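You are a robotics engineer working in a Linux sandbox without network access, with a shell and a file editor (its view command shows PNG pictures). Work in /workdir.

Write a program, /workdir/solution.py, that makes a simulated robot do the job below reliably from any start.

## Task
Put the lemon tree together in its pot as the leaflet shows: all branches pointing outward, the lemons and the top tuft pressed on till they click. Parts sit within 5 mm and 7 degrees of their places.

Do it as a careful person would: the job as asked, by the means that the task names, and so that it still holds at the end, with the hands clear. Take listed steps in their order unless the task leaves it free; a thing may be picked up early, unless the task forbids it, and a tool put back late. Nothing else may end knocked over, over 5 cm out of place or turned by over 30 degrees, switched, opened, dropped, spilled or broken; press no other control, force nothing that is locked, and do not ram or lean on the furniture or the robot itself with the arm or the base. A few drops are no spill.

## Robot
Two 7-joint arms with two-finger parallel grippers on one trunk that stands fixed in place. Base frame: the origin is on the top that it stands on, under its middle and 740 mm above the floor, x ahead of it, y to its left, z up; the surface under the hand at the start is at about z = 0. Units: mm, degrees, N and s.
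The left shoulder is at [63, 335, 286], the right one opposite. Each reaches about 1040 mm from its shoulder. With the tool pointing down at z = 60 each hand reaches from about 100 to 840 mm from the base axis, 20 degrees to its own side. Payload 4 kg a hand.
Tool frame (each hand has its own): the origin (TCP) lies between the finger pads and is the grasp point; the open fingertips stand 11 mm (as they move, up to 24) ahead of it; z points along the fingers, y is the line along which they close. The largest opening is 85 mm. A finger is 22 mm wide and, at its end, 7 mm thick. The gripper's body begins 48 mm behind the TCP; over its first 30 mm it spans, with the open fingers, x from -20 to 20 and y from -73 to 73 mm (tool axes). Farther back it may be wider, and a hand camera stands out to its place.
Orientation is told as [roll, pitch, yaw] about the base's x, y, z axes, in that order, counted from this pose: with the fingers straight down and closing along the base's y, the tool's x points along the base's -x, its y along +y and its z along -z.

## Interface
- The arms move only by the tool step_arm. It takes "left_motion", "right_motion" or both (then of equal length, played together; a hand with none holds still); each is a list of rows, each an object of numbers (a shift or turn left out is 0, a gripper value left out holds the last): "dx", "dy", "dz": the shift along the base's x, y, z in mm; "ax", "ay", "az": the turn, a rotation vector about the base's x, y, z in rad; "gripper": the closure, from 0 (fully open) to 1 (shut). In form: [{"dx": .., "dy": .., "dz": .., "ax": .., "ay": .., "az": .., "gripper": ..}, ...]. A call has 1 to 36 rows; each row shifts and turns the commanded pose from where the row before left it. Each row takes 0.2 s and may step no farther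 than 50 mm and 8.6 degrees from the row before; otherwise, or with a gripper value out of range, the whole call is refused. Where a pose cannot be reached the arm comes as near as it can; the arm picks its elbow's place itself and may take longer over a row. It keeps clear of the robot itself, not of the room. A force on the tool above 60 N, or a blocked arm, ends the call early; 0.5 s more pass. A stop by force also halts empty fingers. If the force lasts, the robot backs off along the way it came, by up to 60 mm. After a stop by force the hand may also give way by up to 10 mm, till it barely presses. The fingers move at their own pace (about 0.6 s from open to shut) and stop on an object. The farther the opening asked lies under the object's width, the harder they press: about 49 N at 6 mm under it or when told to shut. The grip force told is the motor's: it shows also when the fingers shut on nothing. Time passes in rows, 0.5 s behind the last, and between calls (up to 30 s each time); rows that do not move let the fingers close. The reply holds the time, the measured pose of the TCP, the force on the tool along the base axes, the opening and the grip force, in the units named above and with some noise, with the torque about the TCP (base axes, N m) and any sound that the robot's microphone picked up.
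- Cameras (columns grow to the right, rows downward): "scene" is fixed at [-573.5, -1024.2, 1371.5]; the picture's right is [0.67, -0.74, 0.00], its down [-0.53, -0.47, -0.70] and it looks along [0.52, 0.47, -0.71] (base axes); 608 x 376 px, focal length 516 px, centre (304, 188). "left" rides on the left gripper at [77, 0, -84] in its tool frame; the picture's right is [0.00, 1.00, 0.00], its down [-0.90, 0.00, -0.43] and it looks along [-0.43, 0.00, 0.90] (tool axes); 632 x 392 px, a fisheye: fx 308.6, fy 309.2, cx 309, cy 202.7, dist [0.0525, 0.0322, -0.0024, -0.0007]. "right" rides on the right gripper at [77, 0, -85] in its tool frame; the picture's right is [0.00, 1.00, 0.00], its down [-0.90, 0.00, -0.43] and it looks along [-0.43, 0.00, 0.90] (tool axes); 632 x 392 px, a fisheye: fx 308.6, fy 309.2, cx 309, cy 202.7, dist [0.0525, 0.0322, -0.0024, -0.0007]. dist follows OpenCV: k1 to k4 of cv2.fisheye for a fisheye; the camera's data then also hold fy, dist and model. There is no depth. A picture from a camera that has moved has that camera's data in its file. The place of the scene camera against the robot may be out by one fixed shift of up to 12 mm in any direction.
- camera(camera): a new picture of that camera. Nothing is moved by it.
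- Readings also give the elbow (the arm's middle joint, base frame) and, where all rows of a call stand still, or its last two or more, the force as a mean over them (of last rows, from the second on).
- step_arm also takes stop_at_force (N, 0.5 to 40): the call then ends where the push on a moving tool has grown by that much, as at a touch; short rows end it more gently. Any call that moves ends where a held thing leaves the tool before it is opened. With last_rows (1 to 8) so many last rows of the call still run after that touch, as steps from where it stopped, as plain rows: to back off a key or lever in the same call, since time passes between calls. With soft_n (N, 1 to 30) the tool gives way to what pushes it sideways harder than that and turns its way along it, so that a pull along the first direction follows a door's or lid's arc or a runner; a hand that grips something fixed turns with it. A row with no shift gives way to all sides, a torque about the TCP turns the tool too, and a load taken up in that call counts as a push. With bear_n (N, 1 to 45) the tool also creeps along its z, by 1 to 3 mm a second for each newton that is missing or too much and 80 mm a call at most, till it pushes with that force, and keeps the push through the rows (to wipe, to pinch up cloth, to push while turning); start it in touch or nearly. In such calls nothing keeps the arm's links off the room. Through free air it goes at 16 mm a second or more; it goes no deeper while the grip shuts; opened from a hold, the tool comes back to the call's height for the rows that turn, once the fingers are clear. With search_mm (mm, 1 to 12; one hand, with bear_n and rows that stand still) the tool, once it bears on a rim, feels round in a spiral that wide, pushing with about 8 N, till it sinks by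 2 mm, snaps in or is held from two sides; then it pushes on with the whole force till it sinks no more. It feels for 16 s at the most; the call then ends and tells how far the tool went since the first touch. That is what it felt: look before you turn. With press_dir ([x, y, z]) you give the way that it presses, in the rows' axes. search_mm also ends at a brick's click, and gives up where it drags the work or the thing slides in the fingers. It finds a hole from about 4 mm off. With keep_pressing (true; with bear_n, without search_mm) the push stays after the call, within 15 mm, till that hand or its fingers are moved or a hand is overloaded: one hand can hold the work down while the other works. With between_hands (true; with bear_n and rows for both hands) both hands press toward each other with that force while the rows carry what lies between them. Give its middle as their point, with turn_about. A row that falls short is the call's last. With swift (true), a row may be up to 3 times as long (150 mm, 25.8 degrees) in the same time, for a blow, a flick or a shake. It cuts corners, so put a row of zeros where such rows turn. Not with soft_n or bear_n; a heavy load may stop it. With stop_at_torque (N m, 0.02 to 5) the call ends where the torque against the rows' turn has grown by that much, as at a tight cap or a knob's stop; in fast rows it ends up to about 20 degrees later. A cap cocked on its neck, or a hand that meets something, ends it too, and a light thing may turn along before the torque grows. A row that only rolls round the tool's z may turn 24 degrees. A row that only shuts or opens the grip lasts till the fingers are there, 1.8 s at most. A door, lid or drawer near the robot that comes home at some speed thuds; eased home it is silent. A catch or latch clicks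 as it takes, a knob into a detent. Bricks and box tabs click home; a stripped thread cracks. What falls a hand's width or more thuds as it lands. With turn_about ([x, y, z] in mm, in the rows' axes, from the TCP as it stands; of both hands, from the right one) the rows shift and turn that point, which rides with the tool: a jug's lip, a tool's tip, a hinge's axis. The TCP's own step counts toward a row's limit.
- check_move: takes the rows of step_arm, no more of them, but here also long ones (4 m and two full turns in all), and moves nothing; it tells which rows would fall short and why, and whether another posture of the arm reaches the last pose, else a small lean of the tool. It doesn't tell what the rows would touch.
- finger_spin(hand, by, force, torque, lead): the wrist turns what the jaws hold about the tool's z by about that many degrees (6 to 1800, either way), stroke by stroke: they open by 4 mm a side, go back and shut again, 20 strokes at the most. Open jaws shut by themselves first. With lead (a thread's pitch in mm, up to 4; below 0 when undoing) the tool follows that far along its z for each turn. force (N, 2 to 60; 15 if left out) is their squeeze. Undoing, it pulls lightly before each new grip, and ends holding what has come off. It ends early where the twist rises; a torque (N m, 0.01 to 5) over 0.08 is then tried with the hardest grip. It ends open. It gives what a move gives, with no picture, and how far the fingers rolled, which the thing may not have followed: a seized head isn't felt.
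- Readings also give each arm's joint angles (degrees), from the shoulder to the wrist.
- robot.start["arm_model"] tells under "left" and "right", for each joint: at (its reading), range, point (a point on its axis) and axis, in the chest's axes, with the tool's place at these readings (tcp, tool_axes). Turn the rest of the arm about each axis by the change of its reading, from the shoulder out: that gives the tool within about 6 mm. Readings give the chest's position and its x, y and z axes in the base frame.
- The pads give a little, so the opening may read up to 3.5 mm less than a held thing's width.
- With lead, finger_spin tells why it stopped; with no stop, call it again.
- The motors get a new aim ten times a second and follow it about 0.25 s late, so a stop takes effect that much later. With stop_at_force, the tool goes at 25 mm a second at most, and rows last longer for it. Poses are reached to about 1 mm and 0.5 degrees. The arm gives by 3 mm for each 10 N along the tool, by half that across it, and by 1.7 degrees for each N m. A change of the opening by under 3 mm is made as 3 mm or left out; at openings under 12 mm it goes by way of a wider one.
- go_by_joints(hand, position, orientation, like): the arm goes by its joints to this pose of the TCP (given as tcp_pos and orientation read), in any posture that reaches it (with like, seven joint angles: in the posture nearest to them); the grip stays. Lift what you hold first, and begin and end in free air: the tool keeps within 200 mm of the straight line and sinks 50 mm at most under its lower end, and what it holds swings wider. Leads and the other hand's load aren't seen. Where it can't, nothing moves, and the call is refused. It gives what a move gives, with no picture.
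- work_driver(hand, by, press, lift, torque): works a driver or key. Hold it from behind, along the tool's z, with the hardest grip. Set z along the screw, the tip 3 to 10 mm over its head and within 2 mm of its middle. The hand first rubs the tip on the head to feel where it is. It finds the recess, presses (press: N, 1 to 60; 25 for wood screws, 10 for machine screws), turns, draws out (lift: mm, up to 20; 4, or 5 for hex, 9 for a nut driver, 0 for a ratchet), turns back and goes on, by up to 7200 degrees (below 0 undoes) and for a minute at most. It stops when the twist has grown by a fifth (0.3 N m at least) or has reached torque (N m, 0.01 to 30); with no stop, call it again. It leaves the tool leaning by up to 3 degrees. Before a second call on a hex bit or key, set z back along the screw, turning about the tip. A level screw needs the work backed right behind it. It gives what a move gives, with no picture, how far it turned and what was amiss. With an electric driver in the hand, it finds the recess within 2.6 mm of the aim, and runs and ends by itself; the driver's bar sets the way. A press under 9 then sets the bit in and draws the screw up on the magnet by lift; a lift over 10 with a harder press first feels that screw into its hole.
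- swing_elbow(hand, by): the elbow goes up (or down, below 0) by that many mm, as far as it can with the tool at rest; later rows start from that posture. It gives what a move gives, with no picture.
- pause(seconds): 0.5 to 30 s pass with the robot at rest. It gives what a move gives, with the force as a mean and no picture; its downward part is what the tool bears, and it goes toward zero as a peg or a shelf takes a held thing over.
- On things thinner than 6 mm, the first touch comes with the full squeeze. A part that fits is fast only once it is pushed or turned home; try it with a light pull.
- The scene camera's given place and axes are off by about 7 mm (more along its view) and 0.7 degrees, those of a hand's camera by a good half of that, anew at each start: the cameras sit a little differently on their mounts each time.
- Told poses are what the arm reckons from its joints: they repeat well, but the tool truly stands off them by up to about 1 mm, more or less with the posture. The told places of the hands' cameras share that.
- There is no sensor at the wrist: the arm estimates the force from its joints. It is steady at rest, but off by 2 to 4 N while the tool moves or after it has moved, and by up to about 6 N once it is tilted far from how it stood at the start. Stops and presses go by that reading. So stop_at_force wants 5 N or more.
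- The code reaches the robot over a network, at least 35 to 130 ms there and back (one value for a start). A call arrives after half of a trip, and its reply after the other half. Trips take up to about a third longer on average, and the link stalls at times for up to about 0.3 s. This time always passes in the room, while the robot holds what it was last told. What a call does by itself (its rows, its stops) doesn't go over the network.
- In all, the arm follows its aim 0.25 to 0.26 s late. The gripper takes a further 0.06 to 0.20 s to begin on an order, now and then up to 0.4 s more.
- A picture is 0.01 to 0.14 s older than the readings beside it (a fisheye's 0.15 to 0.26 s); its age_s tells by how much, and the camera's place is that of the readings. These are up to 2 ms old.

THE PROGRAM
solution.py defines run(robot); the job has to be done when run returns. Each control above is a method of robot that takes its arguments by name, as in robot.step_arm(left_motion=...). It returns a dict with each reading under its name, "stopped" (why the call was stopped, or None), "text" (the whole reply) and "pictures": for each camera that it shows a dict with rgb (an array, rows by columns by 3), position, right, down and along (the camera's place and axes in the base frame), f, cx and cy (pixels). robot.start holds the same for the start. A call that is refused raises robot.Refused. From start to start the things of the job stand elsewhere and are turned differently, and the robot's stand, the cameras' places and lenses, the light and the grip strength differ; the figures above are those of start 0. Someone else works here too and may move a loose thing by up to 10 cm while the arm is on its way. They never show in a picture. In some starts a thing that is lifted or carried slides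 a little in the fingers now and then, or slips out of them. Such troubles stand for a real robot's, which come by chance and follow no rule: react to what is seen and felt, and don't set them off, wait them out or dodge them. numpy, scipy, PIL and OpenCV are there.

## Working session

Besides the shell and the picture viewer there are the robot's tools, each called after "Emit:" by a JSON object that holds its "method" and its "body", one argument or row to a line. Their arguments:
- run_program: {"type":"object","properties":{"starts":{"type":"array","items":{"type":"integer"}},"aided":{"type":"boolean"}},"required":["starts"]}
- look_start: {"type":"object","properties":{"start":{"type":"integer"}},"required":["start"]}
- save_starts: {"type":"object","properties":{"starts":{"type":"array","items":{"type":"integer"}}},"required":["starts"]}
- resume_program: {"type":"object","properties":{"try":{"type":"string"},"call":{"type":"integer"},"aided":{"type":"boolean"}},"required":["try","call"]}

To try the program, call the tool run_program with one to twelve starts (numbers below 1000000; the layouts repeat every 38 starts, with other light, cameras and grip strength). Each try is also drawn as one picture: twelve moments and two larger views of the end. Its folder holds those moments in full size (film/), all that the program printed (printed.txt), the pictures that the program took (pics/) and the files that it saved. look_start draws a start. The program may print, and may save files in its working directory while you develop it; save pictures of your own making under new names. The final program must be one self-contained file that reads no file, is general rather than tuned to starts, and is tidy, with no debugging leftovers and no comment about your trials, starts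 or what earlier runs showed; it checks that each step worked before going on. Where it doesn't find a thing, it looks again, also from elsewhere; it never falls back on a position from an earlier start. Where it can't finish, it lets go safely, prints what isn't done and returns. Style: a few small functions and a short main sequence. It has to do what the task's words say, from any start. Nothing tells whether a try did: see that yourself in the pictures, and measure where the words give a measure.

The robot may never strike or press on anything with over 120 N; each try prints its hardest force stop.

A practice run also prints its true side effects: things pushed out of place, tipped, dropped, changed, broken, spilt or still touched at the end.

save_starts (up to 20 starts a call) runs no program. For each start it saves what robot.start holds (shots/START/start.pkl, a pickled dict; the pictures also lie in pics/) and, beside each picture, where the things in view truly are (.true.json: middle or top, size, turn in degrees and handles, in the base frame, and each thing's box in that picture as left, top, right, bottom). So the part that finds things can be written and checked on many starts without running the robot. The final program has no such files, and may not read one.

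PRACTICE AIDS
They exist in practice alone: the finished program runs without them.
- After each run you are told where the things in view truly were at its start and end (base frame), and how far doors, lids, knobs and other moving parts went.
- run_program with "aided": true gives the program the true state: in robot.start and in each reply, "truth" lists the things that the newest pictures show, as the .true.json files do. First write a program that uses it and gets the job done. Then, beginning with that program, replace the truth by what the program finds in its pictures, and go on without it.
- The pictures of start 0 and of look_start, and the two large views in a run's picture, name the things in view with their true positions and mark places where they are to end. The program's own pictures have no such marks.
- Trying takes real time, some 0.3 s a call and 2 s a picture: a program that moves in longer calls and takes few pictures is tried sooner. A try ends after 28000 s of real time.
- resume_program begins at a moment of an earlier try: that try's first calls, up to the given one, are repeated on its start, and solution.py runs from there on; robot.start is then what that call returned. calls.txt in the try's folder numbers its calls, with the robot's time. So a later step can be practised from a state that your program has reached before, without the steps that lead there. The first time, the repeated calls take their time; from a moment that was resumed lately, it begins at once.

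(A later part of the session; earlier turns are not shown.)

View /workdir/v/a.png

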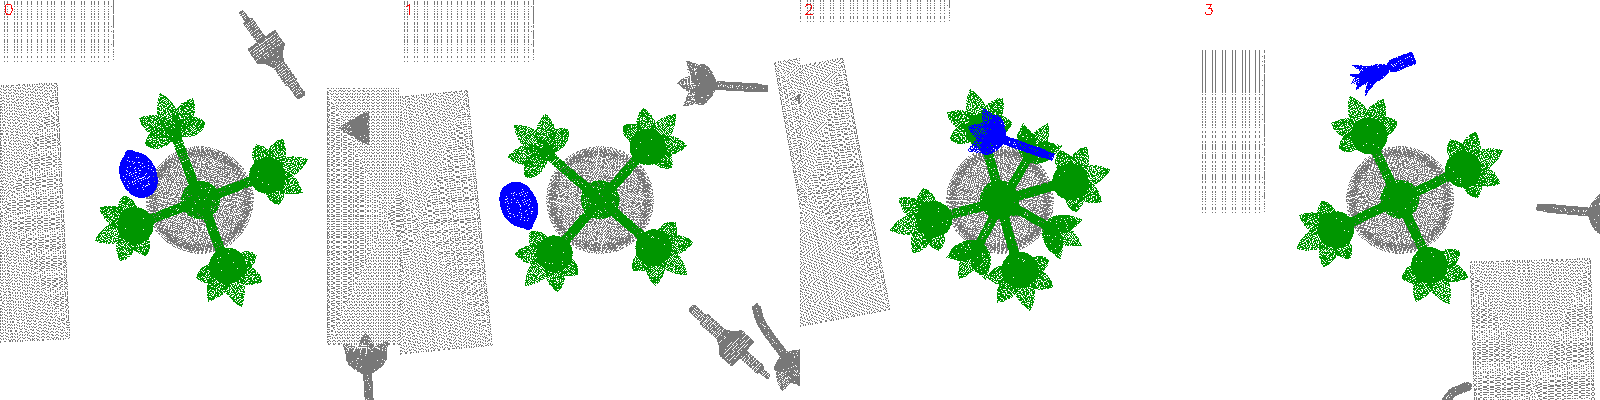

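```bash
cd /workdir && wc -l src/*.py && cat src/s00_geom.py src/s10_kin.py src/s15_shape.py
```

```text
    90 src/s00_geom.py
    74 src/s10_kin.py
   136 src/s15_shape.py
    65 src/s20_view.py
   150 src/s25_fit.py
    89 src/s30_parts.py
   202 src/s35_body.py
   189 src/s40_cell.py
    42 src/s45_colour.py
   205 src/s55_find.py
   144 src/s60_look.py
   282 src/s65_plan.py
   170 src/s70_act.py
   142 src/s75_mount.py
    56 src/s80_search.py
   130 src/s90_main.py
  2166 total
import collections
import contextlib
import functools
import itertools

import cv2
import numpy as np
from scipy import ndimage
from scipy.spatial import cKDTree
from scipy.spatial.transform import Rotation

HANDS = ("left", "right")
SIDES = {"left": 1, "right": -1}
X, Y, Z = np.eye(3)
DOWN = np.diag([-1.0, 1.0, -1.0])


class Setback(Exception):
    """A step did not work; it may be tried again."""


class NoWay(Setback):
    """An arm cannot get to a posture."""


# ---------------------------------------------------------------- poses (4 x 4, mm)

def unit(v):
    v = np.asarray(v, float)
    return v / np.maximum(np.linalg.norm(v, axis=-1, keepdims=True), 1e-9)


def pose(rot=np.eye(3), pos=(0, 0, 0)):
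    rot, pos = np.asarray(rot, float), np.asarray(pos, float)
    out = np.zeros(np.broadcast_shapes(rot.shape[:-2], pos.shape[:-1]) + (4, 4))
    out[..., :3, :3], out[..., :3, 3], out[..., 3, 3] = rot, pos, 1
    return out


def spin(vec):
    """Rotation matrices of rotation vectors."""
    vec = np.asarray(vec, float)
    return Rotation.from_rotvec(vec.reshape(-1, 3)).as_matrix().reshape(vec.shape[:-1] + (3, 3))


def turn(axis, degrees):
    return pose(spin(np.radians(degrees)[..., None] * unit(axis)))


def shift(vec):
    return pose(pos=vec)


def inv(frame):
    back = np.swapaxes(frame[..., :3, :3], -1, -2)
    return pose(back, -(back @ frame[..., :3, 3:])[..., 0])


def apply(frame, points):
    """Points (n, 3) or one point carried by one frame or by a stack of frames."""
    points = np.asarray(points, float)
    if points.ndim == 1:
        return frame[..., :3, :3] @ points + frame[..., :3, 3]
    return points @ np.swapaxes(frame[..., :3, :3], -1, -2) + frame[..., None, :3, 3]


def rotvec(rot):
    return Rotation.from_matrix(rot.reshape(-1, 3, 3)).as_rotvec().reshape(rot.shape[:-2] + (3,))


def gap(a, b):
    """The shift and the rotation vector, both in base axes, that lead from pose a to pose b."""
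    return b[..., :3, 3] - a[..., :3, 3], rotvec(b[..., :3, :3] @ np.swapaxes(a[..., :3, :3], -1, -2))


def apart(a, b):
    """How far two poses differ, in mm and degrees."""
    step, twist = gap(a, b)
    return np.linalg.norm(step, axis=-1), np.degrees(np.linalg.norm(twist, axis=-1))


def frame_from(z, y, pos=(0, 0, 0)):
    """The frame with this z axis and a y axis as near to y as may be."""
    z = unit(z)
    x = unit(np.cross(y, z))
    return pose(np.stack(np.broadcast_arrays(x, np.cross(z, x), z), -1), pos)


def wrap(angle, period=2 * np.pi):
    return (angle + period / 2) % period - period / 2
from s00_geom import *


# ---------------------------------------------------------------- arm kinematics

def euler_zyz(rot, sign):
    """Angles a, b, c with rot = Rz(a) Ry(b) Rz(c), where b has the given sign."""
    return (np.arctan2(sign * rot[..., 1, 2], sign * rot[..., 0, 2]),
            sign * np.arccos(np.clip(rot[..., 2, 2], -1, 1)),
            np.arctan2(sign * rot[..., 2, 1], -sign * rot[..., 2, 0]))


class Arm:
    """Forward and inverse kinematics of one arm; joint angles are in rad."""

    def __init__(self, model, chest):
        self.limits = np.radians(model["range"])
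        self.points, self.axes, back = [], [], shift(chest)
        for point, axis, at in zip(np.array(model["point"]), unit(model["axis"]), model["at"]):
            self.points.append(apply(back, point))
            self.axes.append(back[:3, :3] @ axis)
            back = back @ shift(point) @ turn(axis, -at) @ shift(-point)
        self.tool = back @ frame_from(model["tool_axes"][2], model["tool_axes"][1], model["tcp"])
        self.points, self.axes = np.array(self.points), np.array(self.axes)
        self.signs = np.sign(self.axes.sum(1))
        self.shoulder = np.r_[self.points[0, :2], self.points[1, 2]]
        self.upper, self.fore, self.hand = np.diff(np.r_[self.points[[1, 3, 5], 2], self.tool[2, 3]])

    def chain(self, q):
        """Joint points, joint axes and the tool's pose."""
        rot, pos, points, axes = np.eye(3), np.zeros(q.shape[:-1] + (3,)), [], []
        for i, (point, axis) in enumerate(zip(self.points, self.axes)):
            cross = np.cross(np.eye(3), axis)
            angle = q[..., i, None, None]
            points.append(rot @ point + pos)
            rot = rot @ (np.eye(3) + np.sin(angle) * cross + (1 - np.cos(angle)) * (cross @ cross))
            axes.append(rot @ axis)
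            pos = points[-1] - rot @ point
        return np.stack(points, -2), np.stack(axes, -2), pose(rot, pos) @ self.tool

    def polish(self, q, target, rounds=3):
        """The postures next to q that reach the targets, and how far they stay off."""
        for _ in range(rounds):
            points, axes, tool = self.chain(q)
            step, twist = gap(tool, target)
            jac = np.concatenate([np.cross(axes, tool[..., None, :3, 3] - points) / 300, axes], -1)
            miss = np.concatenate([step / 300, twist], -1)[..., None]
            q = q + (jac @ np.linalg.solve(np.swapaxes(jac, -1, -2) @ jac + 1e-4 * np.eye(6), miss))[..., 0]
        mm, degrees = apart(self.chain(q)[2], target)
        return q, mm + degrees

    def postures(self, targets, swivels=np.arange(-90, 91, 15)):
        """For n tool poses, (n, m, 7) postures that about reach them; NaN where none does."""
        reach = (targets[:, :3, 3] - self.hand * targets[:, :3, 2] - self.shoulder)[:, None]
        length = np.linalg.norm(reach, axis=-1)
        with np.errstate(invalid="ignore"):
            bend = np.arccos((length ** 2 - self.upper ** 2 - self.fore ** 2) / (2 * self.upper * self.fore))
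        rise = np.nan_to_num(np.arctan2(self.fore * np.sin(bend), self.upper + self.fore * np.cos(bend)))
        along = unit(reach)
        side = unit(np.cross(Z, along))
        angle = np.radians(swivels)[None, :, None]
        hinge = np.cos(angle) * side + np.sin(angle) * np.cross(along, side)
        limb = np.cos(rise)[..., None] * along + np.sin(rise)[..., None] * np.cross(along, hinge)
        upper = frame_from(limb, hinge)[..., :3, :3]
        fore = upper @ spin(np.nan_to_num(bend)[..., None] * Y)
        wrist = np.swapaxes(fore, -1, -2) @ (targets[:, None, :3, :3] @ self.tool[:3, :3].T)
        found = [np.stack(np.broadcast_arrays(*euler_zyz(upper, a), bend, *euler_zyz(wrist, b)), -1)
                 for a in (1, -1) for b in (1, -1)]
        return np.concatenate(found, 1) * self.signs

    def margin(self, q):
        """Degrees left to the nearest joint limit."""
        room = np.minimum(q - self.limits[:, 0], self.limits[:, 1] - q).min(-1)
        return np.nan_to_num(np.degrees(room), nan=-99)
from s10_kin import *


# ---------------------------------------------------------------- shapes

BARK, LEAF, PEEL, WOOD, MOSS, DARK, PLAIN = range(7)


def ring(radius, sides=24):
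    angle = np.arange(sides) * 2 * np.pi / sides
    return radius * np.c_[np.cos(angle), np.sin(angle), np.zeros(sides)]


def square(width, depth=None):
    return np.array([[1, 1, 0], [-1, 1, 0], [-1, -1, 0], [1, -1, 0]]) * [width / 2, (depth or width) / 2, 0]


def spread(a, b, spacing):
    """Evenly spaced points on the segments from a to b, and the segment that each lies on."""
    counts = np.maximum(1, np.ceil(np.linalg.norm(b - a, axis=1) / spacing)).astype(int)
    index = np.repeat(np.arange(len(a)), counts)
    share = (np.arange(len(index)) - np.repeat(np.cumsum(counts) - counts, counts) + 0.5) / counts[index]
    return a[index] + share[:, None] * (b - a)[index], index, share, counts[index]


def thin_out(points, spacing):
    """Indices of one point for each cell of this size."""
    cells = np.floor(points / spacing).astype(np.int64) @ [1 << 40, 1 << 20, 1]
    return np.unique(cells, return_index=True)[1]


def cover(grid, spacing):
    """Points all over a grid of quadrangles."""
    a, b, c, d = (v.reshape(-1, 3) for v in (grid[:-1, :-1], grid[1:, :-1], grid[:-1, 1:], grid[1:, 1:]))
    left, i, share, _ = spread(a, b, spacing * 0.7)
    points = spread(left, c[i] + share[:, None] * (d - c)[i], spacing * 0.7)[0]
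    return points[thin_out(points, spacing)]


def scattered(points, count):
    """So many of the points, as far from each other as may be."""
    chosen, dist = [], np.linalg.norm(points - points.mean(0), axis=1)
    for _ in range(count):
        chosen.append(points[np.argmax(dist)])
        dist = np.minimum(dist, np.linalg.norm(points - chosen[-1], axis=1))
    return np.array(chosen)


class Shape:
    """A rigid form: coloured surface points, and edge samples that show where their two faces part."""

    def __init__(self, grain=1.5):
        self.grain, self.cores, self.halo = grain, {}, []
        self.points, self.colours = np.zeros((0, 3)), np.zeros(0, int)
        self.edges, self.edge_colours = np.zeros((0, 5, 3)), np.zeros(0, int)

    def balls(self):
        centres = self.points[thin_out(self.points, 6)]
        return np.c_[centres, np.full(len(centres), 2.5)]

    def probes(self):
        """Points well inside the form and just outside it, with their colours and weights."""
        main, halo = min(self.cores), np.concatenate(self.halo)
        halo = halo[cKDTree(self.points).query(halo)[0] > 6]
        groups = [(scattered(np.concatenate(core), 20), colour, 1 / len(self.cores)) for colour, core in self.cores.items()]
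        groups.append((scattered(halo, 20), main, -0.5))
        points, colours, weights = zip(*groups)
        return np.concatenate(points), np.repeat(colours, 20), np.repeat(weights, 20) / 20

    def add_edges(self, a, b, out, face1, face2, colour):
        a, b, out, face1, face2 = (v.reshape(-1, 3) for v in np.broadcast_arrays(a, b, out, face1, face2))
        place, i, _, counts = spread(a, b, 1.7 * self.grain)
        rows = np.stack([place, (b - a)[i] / counts[:, None], out[i], face1[i], face2[i]], 1)
        self.edges = np.concatenate([self.edges, rows])
        self.edge_colours = np.r_[self.edge_colours, np.full(len(rows), colour)]

    def add_surface(self, grid, colour):
        points = cover(grid, self.grain)
        self.points, self.colours = np.r_[self.points, points], np.r_[self.colours, np.full(len(points), colour)]

    def skin(self, rings, colour):
        """A closed body through a row of rings, which run anticlockwise about its length."""
        rings = np.array(rings, float)
        centres = rings.mean(1, keepdims=True)
        if colour in (BARK, PEEL):
            self.cores.setdefault(colour, []).append(cover(0.55 * rings + 0.45 * centres, 3))
            self.halo.append(cover(rings + 9 * unit(rings - centres), 5))
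        rings = np.concatenate([rings[:1] * 0.01 + centres[:1] * 0.99, rings, rings[-1:] * 0.01 + centres[-1:] * 0.99])
        ahead = np.roll(rings, -1, 1)
        self.add_surface(np.concatenate([rings, rings[:, :1]], 1), colour)
        if colour != PLAIN:
            faces = unit(np.cross(ahead[1:] - rings[:-1], rings[1:] - ahead[:-1]))
            beside = np.roll(faces, 1, 1)[1:-1]
            self.add_edges(rings[1:-2], rings[2:-1], faces[1:-1] + beside, faces[1:-1], beside, colour)
            self.add_edges(rings[1:-1], ahead[1:-1], faces[:-1] + faces[1:], faces[:-1], faces[1:], colour)
        return self

    def lathe(self, profile, colour, at=(0, 0, 0), sides=24):
        return self.skin([ring(radius, sides) + z * Z + at for z, radius in profile], colour)

    def box(self, low, high, colour):
        low, high = np.array(low, float), np.array(high, float)
        base = square(*(high - low)[:2]) + (low + high) / 2 * [1, 1, 0]
        return self.skin([base + low[2] * Z, base + high[2] * Z], colour)

    def tenon(self, width, length, chamfer):
        return self.skin([square(width - 2 * chamfer) - length * Z, square(width) - (length - 2 * chamfer) * Z,
                          square(width)], BARK)

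    def stem(self, path):
        """A round stem through rows of x, z and radius."""
        centres = np.array([[x, 0, z] for x, z, _ in path], float)
        frames = frame_from(np.gradient(centres, axis=0), Y, centres)
        return self.skin([apply(frame, ring(row[2], 16)) for frame, row in zip(frames, path)], BARK)

    def mark(self, outline, dark_inside=True):
        """The border between a dark and a light patch on a level face."""
        ahead = np.roll(outline, -1, 0)
        out = np.cross(ahead - outline, Z) * (1 if dark_inside else -1)
        self.add_edges(outline, ahead, out, Z, -Z, DARK)
        return self

    def leaf(self, base, tip, width, arch, roll=0.0, cup=0.0):
        """A pointed leaf, arched along its midrib and cupped across it."""
        base, tip = np.array(base, float), np.array(tip, float)
        side, up = (frame_from(tip - base, np.cross(Z, tip - base)) @ turn(Z, roll))[:3, [1, 0]].T * [[1], [-1]]
        t, across = np.linspace(0, 1, 13)[:, None, None], np.linspace(-1, 1, 5)[None, :, None]
        half = width / 2 * np.sin(np.pi * t ** 0.85) ** 0.8
        grid = base + t * (tip - base) + 4 * t * (1 - t) * arch * up + half * (across * side + cup * abs(across) * up)
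        self.add_surface(grid, LEAF)
        self.cores.setdefault(LEAF, []).append(grid[2:10, 2])
        for rim, sign in ((grid[:, 0], -1), (grid[:, -1], 1)):
            self.add_edges(rim[1:-1], rim[2:], sign * side, up, -up, LEAF)
        return self
```

```bash
cd /workdir && cat src/s20_view.py src/s25_fit.py src/s30_parts.py
```

```text
from s10_kin import *


# ---------------------------------------------------------------- pictures

class Shot:
    """A hand camera's picture, with the tools' poses and the robot's body at that time."""

    def __init__(self, picture, hand, tools, body, mounts):
        self.hand, self.tools, self.body, self.mounts = hand, tools, body, mounts
        self.rgb = np.ascontiguousarray(picture["rgb"], np.uint8)
        self.size = np.array(self.rgb.shape[1::-1])
        self.told = frame_from(picture["along"], picture["down"], picture["position"])
        self.focal = np.array([picture["f"], picture.get("fy", picture["f"])])
        self.centre = np.array([picture["cx"], picture["cy"]])
        self.dist = np.r_[np.asarray(picture["dist"])[::-1], 1]
        self.maps, self.shake = None, np.zeros(6)

    @property
    def camera(self):
        return self.told @ self.mounts[self.hand] @ pose(spin(self.shake[3:]), self.shake[:3])

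    def project(self, points, camera=None):
        """Pixels and distances of points in the base frame."""
        camera = self.camera if camera is None else camera
        local = (points - camera[:3, 3]) @ camera[:3, :3]
        radius = np.maximum(np.hypot(local[..., 0], local[..., 1]), 1e-6)
        angle = np.minimum(np.arctan2(radius, local[..., 2]), 1.5)
        scale = angle * np.polyval(self.dist, angle ** 2) / radius
        return local[..., :2] * scale[..., None] * self.focal + self.centre, np.hypot(radius, local[..., 2])

    def inside(self, pixels, border=0):
        return ((pixels >= border) & (pixels <= self.size - 1 - border)).all(-1)

    def rays(self, step):
        """The lines of sight, in base axes, of every so many pixels."""
        flat = (np.stack(np.meshgrid(*(np.arange(0, n, step) for n in self.size)), -1) - self.centre) / self.focal
        angles = np.linspace(0, 1.4, 200)
        angle = np.interp(np.linalg.norm(flat, axis=-1), angles * np.polyval(self.dist, angles ** 2), angles)[..., None]
        return np.concatenate([unit(flat) * np.sin(angle), np.cos(angle)], -1) @ self.camera[:3, :3].T

    def ground(self, step):
        """Where those lines meet the table's plane."""
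        rays, eye = self.rays(step), self.camera[:3, 3]
        return eye + rays * eye[2] / np.maximum(-rays[..., 2:], 1e-3)

    def robot_depth(self):
        """How far away the robot's own body is in each cell of the picture."""
        rays, centres = self.rays(CELL).astype(np.float32), self.body[:, :3] - self.camera[:3, 3]
        depth, dist = np.full(rays.shape[:2], 1e4, np.float32), np.linalg.norm(centres, axis=1)
        ahead = (centres @ self.camera[:3, 2] + self.body[:, 3] > 0.3 * dist) & (dist > self.body[:, 3] + 12)
        for centre, far, radius in zip(centres[ahead], dist[ahead], self.body[ahead, 3]):
            hit = rays @ centre.astype(np.float32) > np.sqrt(far ** 2 - (radius + 1) ** 2)
            depth[hit] = np.minimum(depth[hit], far - radius - 8)
        return depth


CELL = 3
SHADES = 56


def sample(image, pixels):
    """An image's values at an (n, m, 2) array of pixels."""
    return cv2.remap(image, pixels.astype(np.float32), None, cv2.INTER_LINEAR, borderMode=cv2.BORDER_REPLICATE) / np.float32(1)
from s20_view import *
from s15_shape import *


# ---------------------------------------------------------------- fitting shapes to pictures

def cells_of(shot, pixels):
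    cells = np.clip((pixels / CELL + 0.5).astype(int), 0, (shot.size - 1) // CELL)
    return cells[..., 1], cells[..., 0]


def depth_map(shot, things, camera=None):
    """How far away the robot or the nearest of these things is in each cell of the picture."""
    depth = np.full_like(shot.robot_depth, 1e4)
    for thing in things:
        pixels, dist = shot.project(apply(thing.shown(shot.tools), thing.shape.points), camera)
        keep = shot.inside(pixels)
        np.minimum.at(depth, cells_of(shot, pixels[keep]), dist[keep].astype(np.float32))
    return np.minimum(cv2.morphologyEx(depth, cv2.MORPH_OPEN, np.ones((3, 3))), shot.robot_depth)


def visible(shot, pixels, dist, depth, slack):
    return shot.inside(pixels, 5) & (dist < depth[cells_of(shot, pixels)] + slack)


def outline(shot, shape, frame, camera, depth):
    """The shape's edges that this picture should show: places, outward normals, lengths in pixels, colours."""
    back = np.linalg.inv(frame)
    sight = shape.edges[:, 0] - apply(back, camera[:3, 3])
    facing = np.einsum("nfk,nk->nf", shape.edges[:, 3:], unit(sight))
    keep = (facing[:, 0] * facing[:, 1] < 0) & ((shape.edge_colours != DARK) | (facing[:, 0] < -0.3))
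    edges, colours = shape.edges[keep], shape.edge_colours[keep]
    across = np.cross(unit(sight[keep]), edges[:, 1])
    normals = unit((across * np.sign((across * edges[:, 2]).sum(1))[:, None]) @ back[:3, :3])
    places = apply(frame, edges[:, 0])
    pixels, dist = shot.project(places, camera)
    seen = visible(shot, pixels, dist, depth, 12)
    if seen.any():
        # An edge in front of the shape's own colour does not show.
        zoom = shot.focal[0] / np.median(dist)
        behind = cKDTree(np.c_[shot.project(apply(frame, shape.points), camera)[0], 99 * shape.colours], balanced_tree=False)
        beside = shot.project(places + normals * (shape.grain + 1.5 / zoom), camera)[0]
        seen &= behind.query(np.c_[beside, 99 * colours], distance_upper_bound=0.7 * shape.grain * zoom)[0] > 99
    return places[seen], normals[seen], (np.linalg.norm(across, axis=1) * shot.focal[0] / dist)[seen], colours[seen]


def find_edges(shot, camera, places, normals, colours, reach):
    """How many pixels outward from each place its edge really lies, and how clear that edge is."""
    pixels, dist = shot.project(places, camera)
    step = (shot.project(places + normals * dist[:, None] / shot.focal[0], camera)[0] - pixels)[:, None]
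    offsets = np.arange(-reach - 3, reach + 4.0)
    profile = np.zeros((len(places), len(offsets)), np.float32)
    for colour in np.unique(colours):
        rows = colours == colour
        profile[rows] = sample(shot.maps[colour], pixels[rows, None] + offsets[:, None] * step[rows]) / SHADES
    drop = ndimage.correlate1d(profile, np.array([1, 2, 1, 0, -1, -2, -1]) / 4, axis=1)[:, 3:-3]
    best = np.argmax(np.minimum(drop, 0.7 + 0.1 * drop) * (1 - 0.5 * (offsets[3:-3] / reach) ** 2), 1)
    found, clear = offsets[3:-3][best], np.clip(2.5 * drop[np.arange(len(best)), best] - 0.5, 0, 1)
    for _ in range(2):
        rgb = sample(shot.rgb, pixels[:, None] + (found[:, None] + np.arange(-2.5, 2.6, 0.5))[..., None] * step)
        outer = rgb[:, -2:].mean(1)
        contrast = rgb[:, :2].mean(1) - outer
        share = np.einsum("nsk,nk->ns", rgb[:, 2:-2] - outer[:, None], contrast) / ((contrast ** 2).sum(1)[:, None] + 1)
        found = found + np.clip(0.5 * share.sum(1) - 1.75, -1, 1)
    return found, clear * np.clip(np.linalg.norm(contrast, axis=1) / 25, 0, 1)


def nudged(frame, change, pivot=(0, 0, 0)):
    """The frame after a shift and a small turn about the pivot."""
    return shift(change[:3] + pivot) @ pose(spin(change[3:])) @ shift(-np.asarray(pivot)) @ frame


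def levers(frame, places, normals, pivot=(0, 0, 0)):
    """How far each place moves along its normal with shifts and turns in this frame's axes."""
    normals = normals @ frame[:3, :3]
    return np.c_[normals, np.cross(apply(inv(frame), places) - pivot, normals)]


def edge_terms(shot, camera, thing, pivot, depth, reach):
    """A thing's edge offsets in one picture, their weights, and their levers for the thing and for the camera."""
    places, normals, lengths, colours = outline(shot, thing.shape, thing.shown(shot.tools), camera, depth)
    if len(places) < 6:
        return None
    offsets, clear = find_edges(shot, camera, places, normals, colours, reach)
    normals = normals * shot.focal[0] / np.linalg.norm(places - camera[:3, 3], axis=1)[:, None]
    home = shot.tools[thing.hand] if thing.hand else np.eye(4)
    return offsets, clear * np.minimum(lengths, 4) / 4, levers(home, places, normals, pivot), -levers(camera, places, normals)


def robust_step(terms, state, slack, scale):
    """The change of the state that best explains the edge offsets, with little heed to stray ones."""
    step = np.zeros(len(state))
    for _ in range(5):
        normal, pull = np.diag(slack ** -2), -state * slack ** -2
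        for columns, offsets, weights, jac in terms:
            weighted = jac.T * weights / (1 + ((offsets - jac @ step[columns]) / scale) ** 2)
            normal[np.ix_(columns, columns)] += weighted @ jac
            pull[columns] += weighted @ offsets
        step = np.linalg.solve(normal, pull)
    return step


def play(mm, degrees):
    """How far a pose may be off, along and about its three axes."""
    return np.r_[np.broadcast_to(mm, 3), np.radians(np.broadcast_to(degrees, 3))] + 1e-6


def fit(shots, free, things, reach=6, shake=None, mount=play(0, 0)):
    """Moves the free things (each with its play) till their outlines lie on the pictures' edges.

    A tuple of things moves as one. Each picture's camera may be off by its shake, which it keeps if that is given;
    with a play for the mount the cameras are calibrated too.
    """
    groups = [group if isinstance(group, tuple) else (group,) for group in free]
    pivots, starts = [group[0].middle() for group in groups], {thing: thing.frame for group in groups for thing in group}
    slack = np.concatenate([*free.values(), *(shake or [play(0.4, 0.06)] * len(shots)), mount, mount])
    state, block = np.zeros((len(slack) // 6, 6)), np.arange(len(slack)).reshape(-1, 6)
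    state[len(free):-2] = [shot.shake for shot in shots]
    behind = [depth_map(shot, [thing for thing in things if thing not in starts]) for shot in shots]
    for span in np.maximum(2, np.round(reach * 0.62 ** np.arange(3 + int(np.log2(reach)))).astype(int)):
        terms = []
        for k, shot in enumerate(shots):
            own, mounted = len(free) + k, HANDS.index(shot.hand) - 2
            camera = shot.told @ shot.mounts[shot.hand] @ nudged(np.eye(4), state[own] + state[mounted])
            depth = np.minimum(behind[k], depth_map(shot, starts, camera))
            for i, thing in ((i, thing) for i, group in enumerate(groups) for thing in group):
                found = edge_terms(shot, camera, thing, pivots[i] + state[i, :3], depth, span)
                if found:
                    terms.append((block[[i, own, mounted]].ravel(), *found[:2], np.hstack([*found[2:], found[3]])))
        state += robust_step(terms, state.ravel(), slack, 0.25 * span).reshape(-1, 6)
        for group, change, pivot in zip(groups, state, pivots):
            for thing in group:
                thing.frame = nudged(starts[thing], change, pivot)
    for shot, change in zip(shots, state[len(free):] if shake else ()):
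        shot.shake = change
    for hand, change in zip(HANDS, state[-2:]):
        shots[0].mounts[hand] = shots[0].mounts[hand] @ nudged(np.eye(4), change)


def agreement(shots, thing, things):
    """The share of a thing's outline in these pictures that has an edge of its colour, and that outline's length."""
    met = total = 0
    for shot in shots:
        depth = depth_map(shot, {thing, *things})
        places, normals, lengths, colours = outline(shot, thing.shape, thing.shown(shot.tools), shot.camera, depth)
        if len(places):
            offsets, clear = find_edges(shot, shot.camera, places, normals, colours, 3)
            near = abs(offsets) < 1.2 + 0.8 * shot.focal[0] / np.linalg.norm(places - shot.camera[:3, 3], axis=1)
            met, total = met + (lengths * near * (clear > 0.2)).sum(), total + lengths.sum()
    return met / max(total, 1), total
from s25_fit import *


# ---------------------------------------------------------------- the kit, as measured (mm)

def quarter_turns(frame, start=0):
    return turn(Z, start + 90 * np.arange(4)) @ frame


def with_sockets(shape, sockets, width):
    for socket in sockets:
        shape.mark(apply(socket, square(width)))
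    return shape


def with_leaves(shape, base, rows):
    """Leaves from one base: rows of tip, width, arch, roll and cup; those off the middle come in pairs."""
    for (x, y, z), width, arch, roll, cup in rows:
        for side in (1, -1) if y else (1,):
            shape.leaf(base, (x, side * y, z), width, arch, side * roll, cup)
    return shape


def peg_shape():
    return Shape().skin([square(6.2), square(7.8) + 1.6 * Z, square(7.8) + 27.3 * Z], BARK)


def pot_shape():
    shape = Shape(2.5).lathe([(0, 56), (62, 64), (63, 67), (78, 67), (78, 61), (72, 61)], PLAIN)
    shape.add_surface(np.array([ring(r, 48) + 74 * Z for r in (17, 60)]), MOSS)
    return with_sockets(shape.mark(ring(15.8) + POT_SOCKET[:3, 3], False), [POT_SOCKET], 14)


def thick_shape():
    shape = Shape().tenon(14, 33.5, 1.5)
    shape.lathe([(0, 11.8), (9, 10.4), (43, 9.5), (49.6, 12.7), (55.8, 23.75), (77, 23.75)], BARK)
    return with_sockets(with_sockets(shape, [THIN_SOCKET], 10.55), BRANCH_SOCKETS, 8.55)


def thin_shape():
    shape = Shape().tenon(10, 22, 1.4).lathe([(0, 7.75), (28.4, 7.5), (37.7, 12.9), (44.3, 20.8), (65.1, 20.8)], BARK)
    shape.lathe([(65.1, 6.1), (95.1, 6.1)], BARK).lathe([(95.1, 3), (107.7, 3), (109.2, 1.5)], BARK)
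    return with_sockets(shape, SPRIG_SOCKETS, 8.6)


def branch_shape():
    shape = peg_shape().stem([(0, 27.7, 5.5), (5, 31.8, 5.6), (12, 34.9, 5.6), (30, 33.7, 5.6), (66, 33.9, 5.6)])
    shape.lathe([(33, 4.2), (43.6, 8.9)], LEAF, (69.3, 0, 0), 16).lathe([(43.6, 2.8), (56.4, 2.8)], LEAF, (69.3, 0, 0), 12)
    return with_leaves(shape, (69.8, 0, 32.4), [((125.2, 0, 26.2), 25.5, 6.9, 0, 0.2),
                                                ((105, 35.9, 20.3), 25.7, 6.6, 8, 0.2),
                                                ((73, 39.8, 10.2), 25.3, 6.5, 13, 0.16)])


def sprig_shape():
    shape = peg_shape().stem([(0, 27.9, 5.05), (6, 35.8, 5.05), (14, 41.1, 5.05), (28, 46.8, 5.05), (45.8, 52.1, 5.05)])
    shape.lathe([(58, 3), (65, 7)], PLAIN, (48, 0, 0), 8)
    return with_leaves(shape, (45.9, 0, 52.3), [((97.3, 0, 53.6), 23.6, 6.4, 0, 0.2),
                                                ((81.3, 28.1, 69.7), 23.6, 6.5, 7.7, 0.13),
                                                ((79.4, 23.8, 28.4), 23.7, 7.6, 8.5, 0.02)])


def lemon_shape():
    return Shape().lathe([(0, 4.5), (2, 9.8), (6, 14.9), (12, 18.9), (20, 21.3), (28, 22.3), (36, 21.8), (44, 19.1),
                          (50, 15.4), (54, 10.7), (58, 5.6), (61, 3.8), (62, 1)], PEEL)


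def tuft_shape():
    shape = Shape().lathe([(0.5, 7.2), (2.5, 7.9), (28, 7.9), (33.8, 5.7)], BARK)
    for angle in (0, 120, 240):
        shape.leaf((0, 0, 32.3), apply(turn(Z, angle), (23.9, 0, 74)), 21, 4.6, 0, 0.16)
        shape.leaf((0, 0, 31.7), apply(turn(Z, angle + 60), (12.2, 0, 83.7)), 21.6, 4.9, 0, 0.24)
    return shape


POT_SOCKET = shift([0, 0, 74.5])
THIN_SOCKET = shift([0, 0, 77])
BRANCH_SOCKETS = quarter_turns(shift([15.9, 0, 77]))
SPRIG_SOCKETS = quarter_turns(shift([13.6, 0, 65.1]), 45)
LEMON_SEAT = shift([69.3, 0, 43.6])
TUFT_SEAT = shift([0, 0, 95.1])
# The corner of the room, in the leaflet's frame.
WALLS = (788, 620, 0)

SHAPES = {"pot": pot_shape(), "thick trunk": thick_shape(), "thin trunk": thin_shape(), "branch": branch_shape(),
          "sprig": sprig_shape(), "lemon": lemon_shape(), "tuft": tuft_shape(),
          "rack": Shape(3).box((-160, -75, 0), (160, 75, 30), WOOD),
          "leaflet": Shape(6).skin([[(578, y, 0), (728, y, 262), (783, y, 0)] for y in (-213, 213)], PLAIN),
          "unseen": Shape(12).skin([[(-110, y, 0), (-110, y, 140), (658, y, 140), (728, y, 262), (783, y, 0)]
                                    for y in (-900, 900)], PLAIN)}
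```

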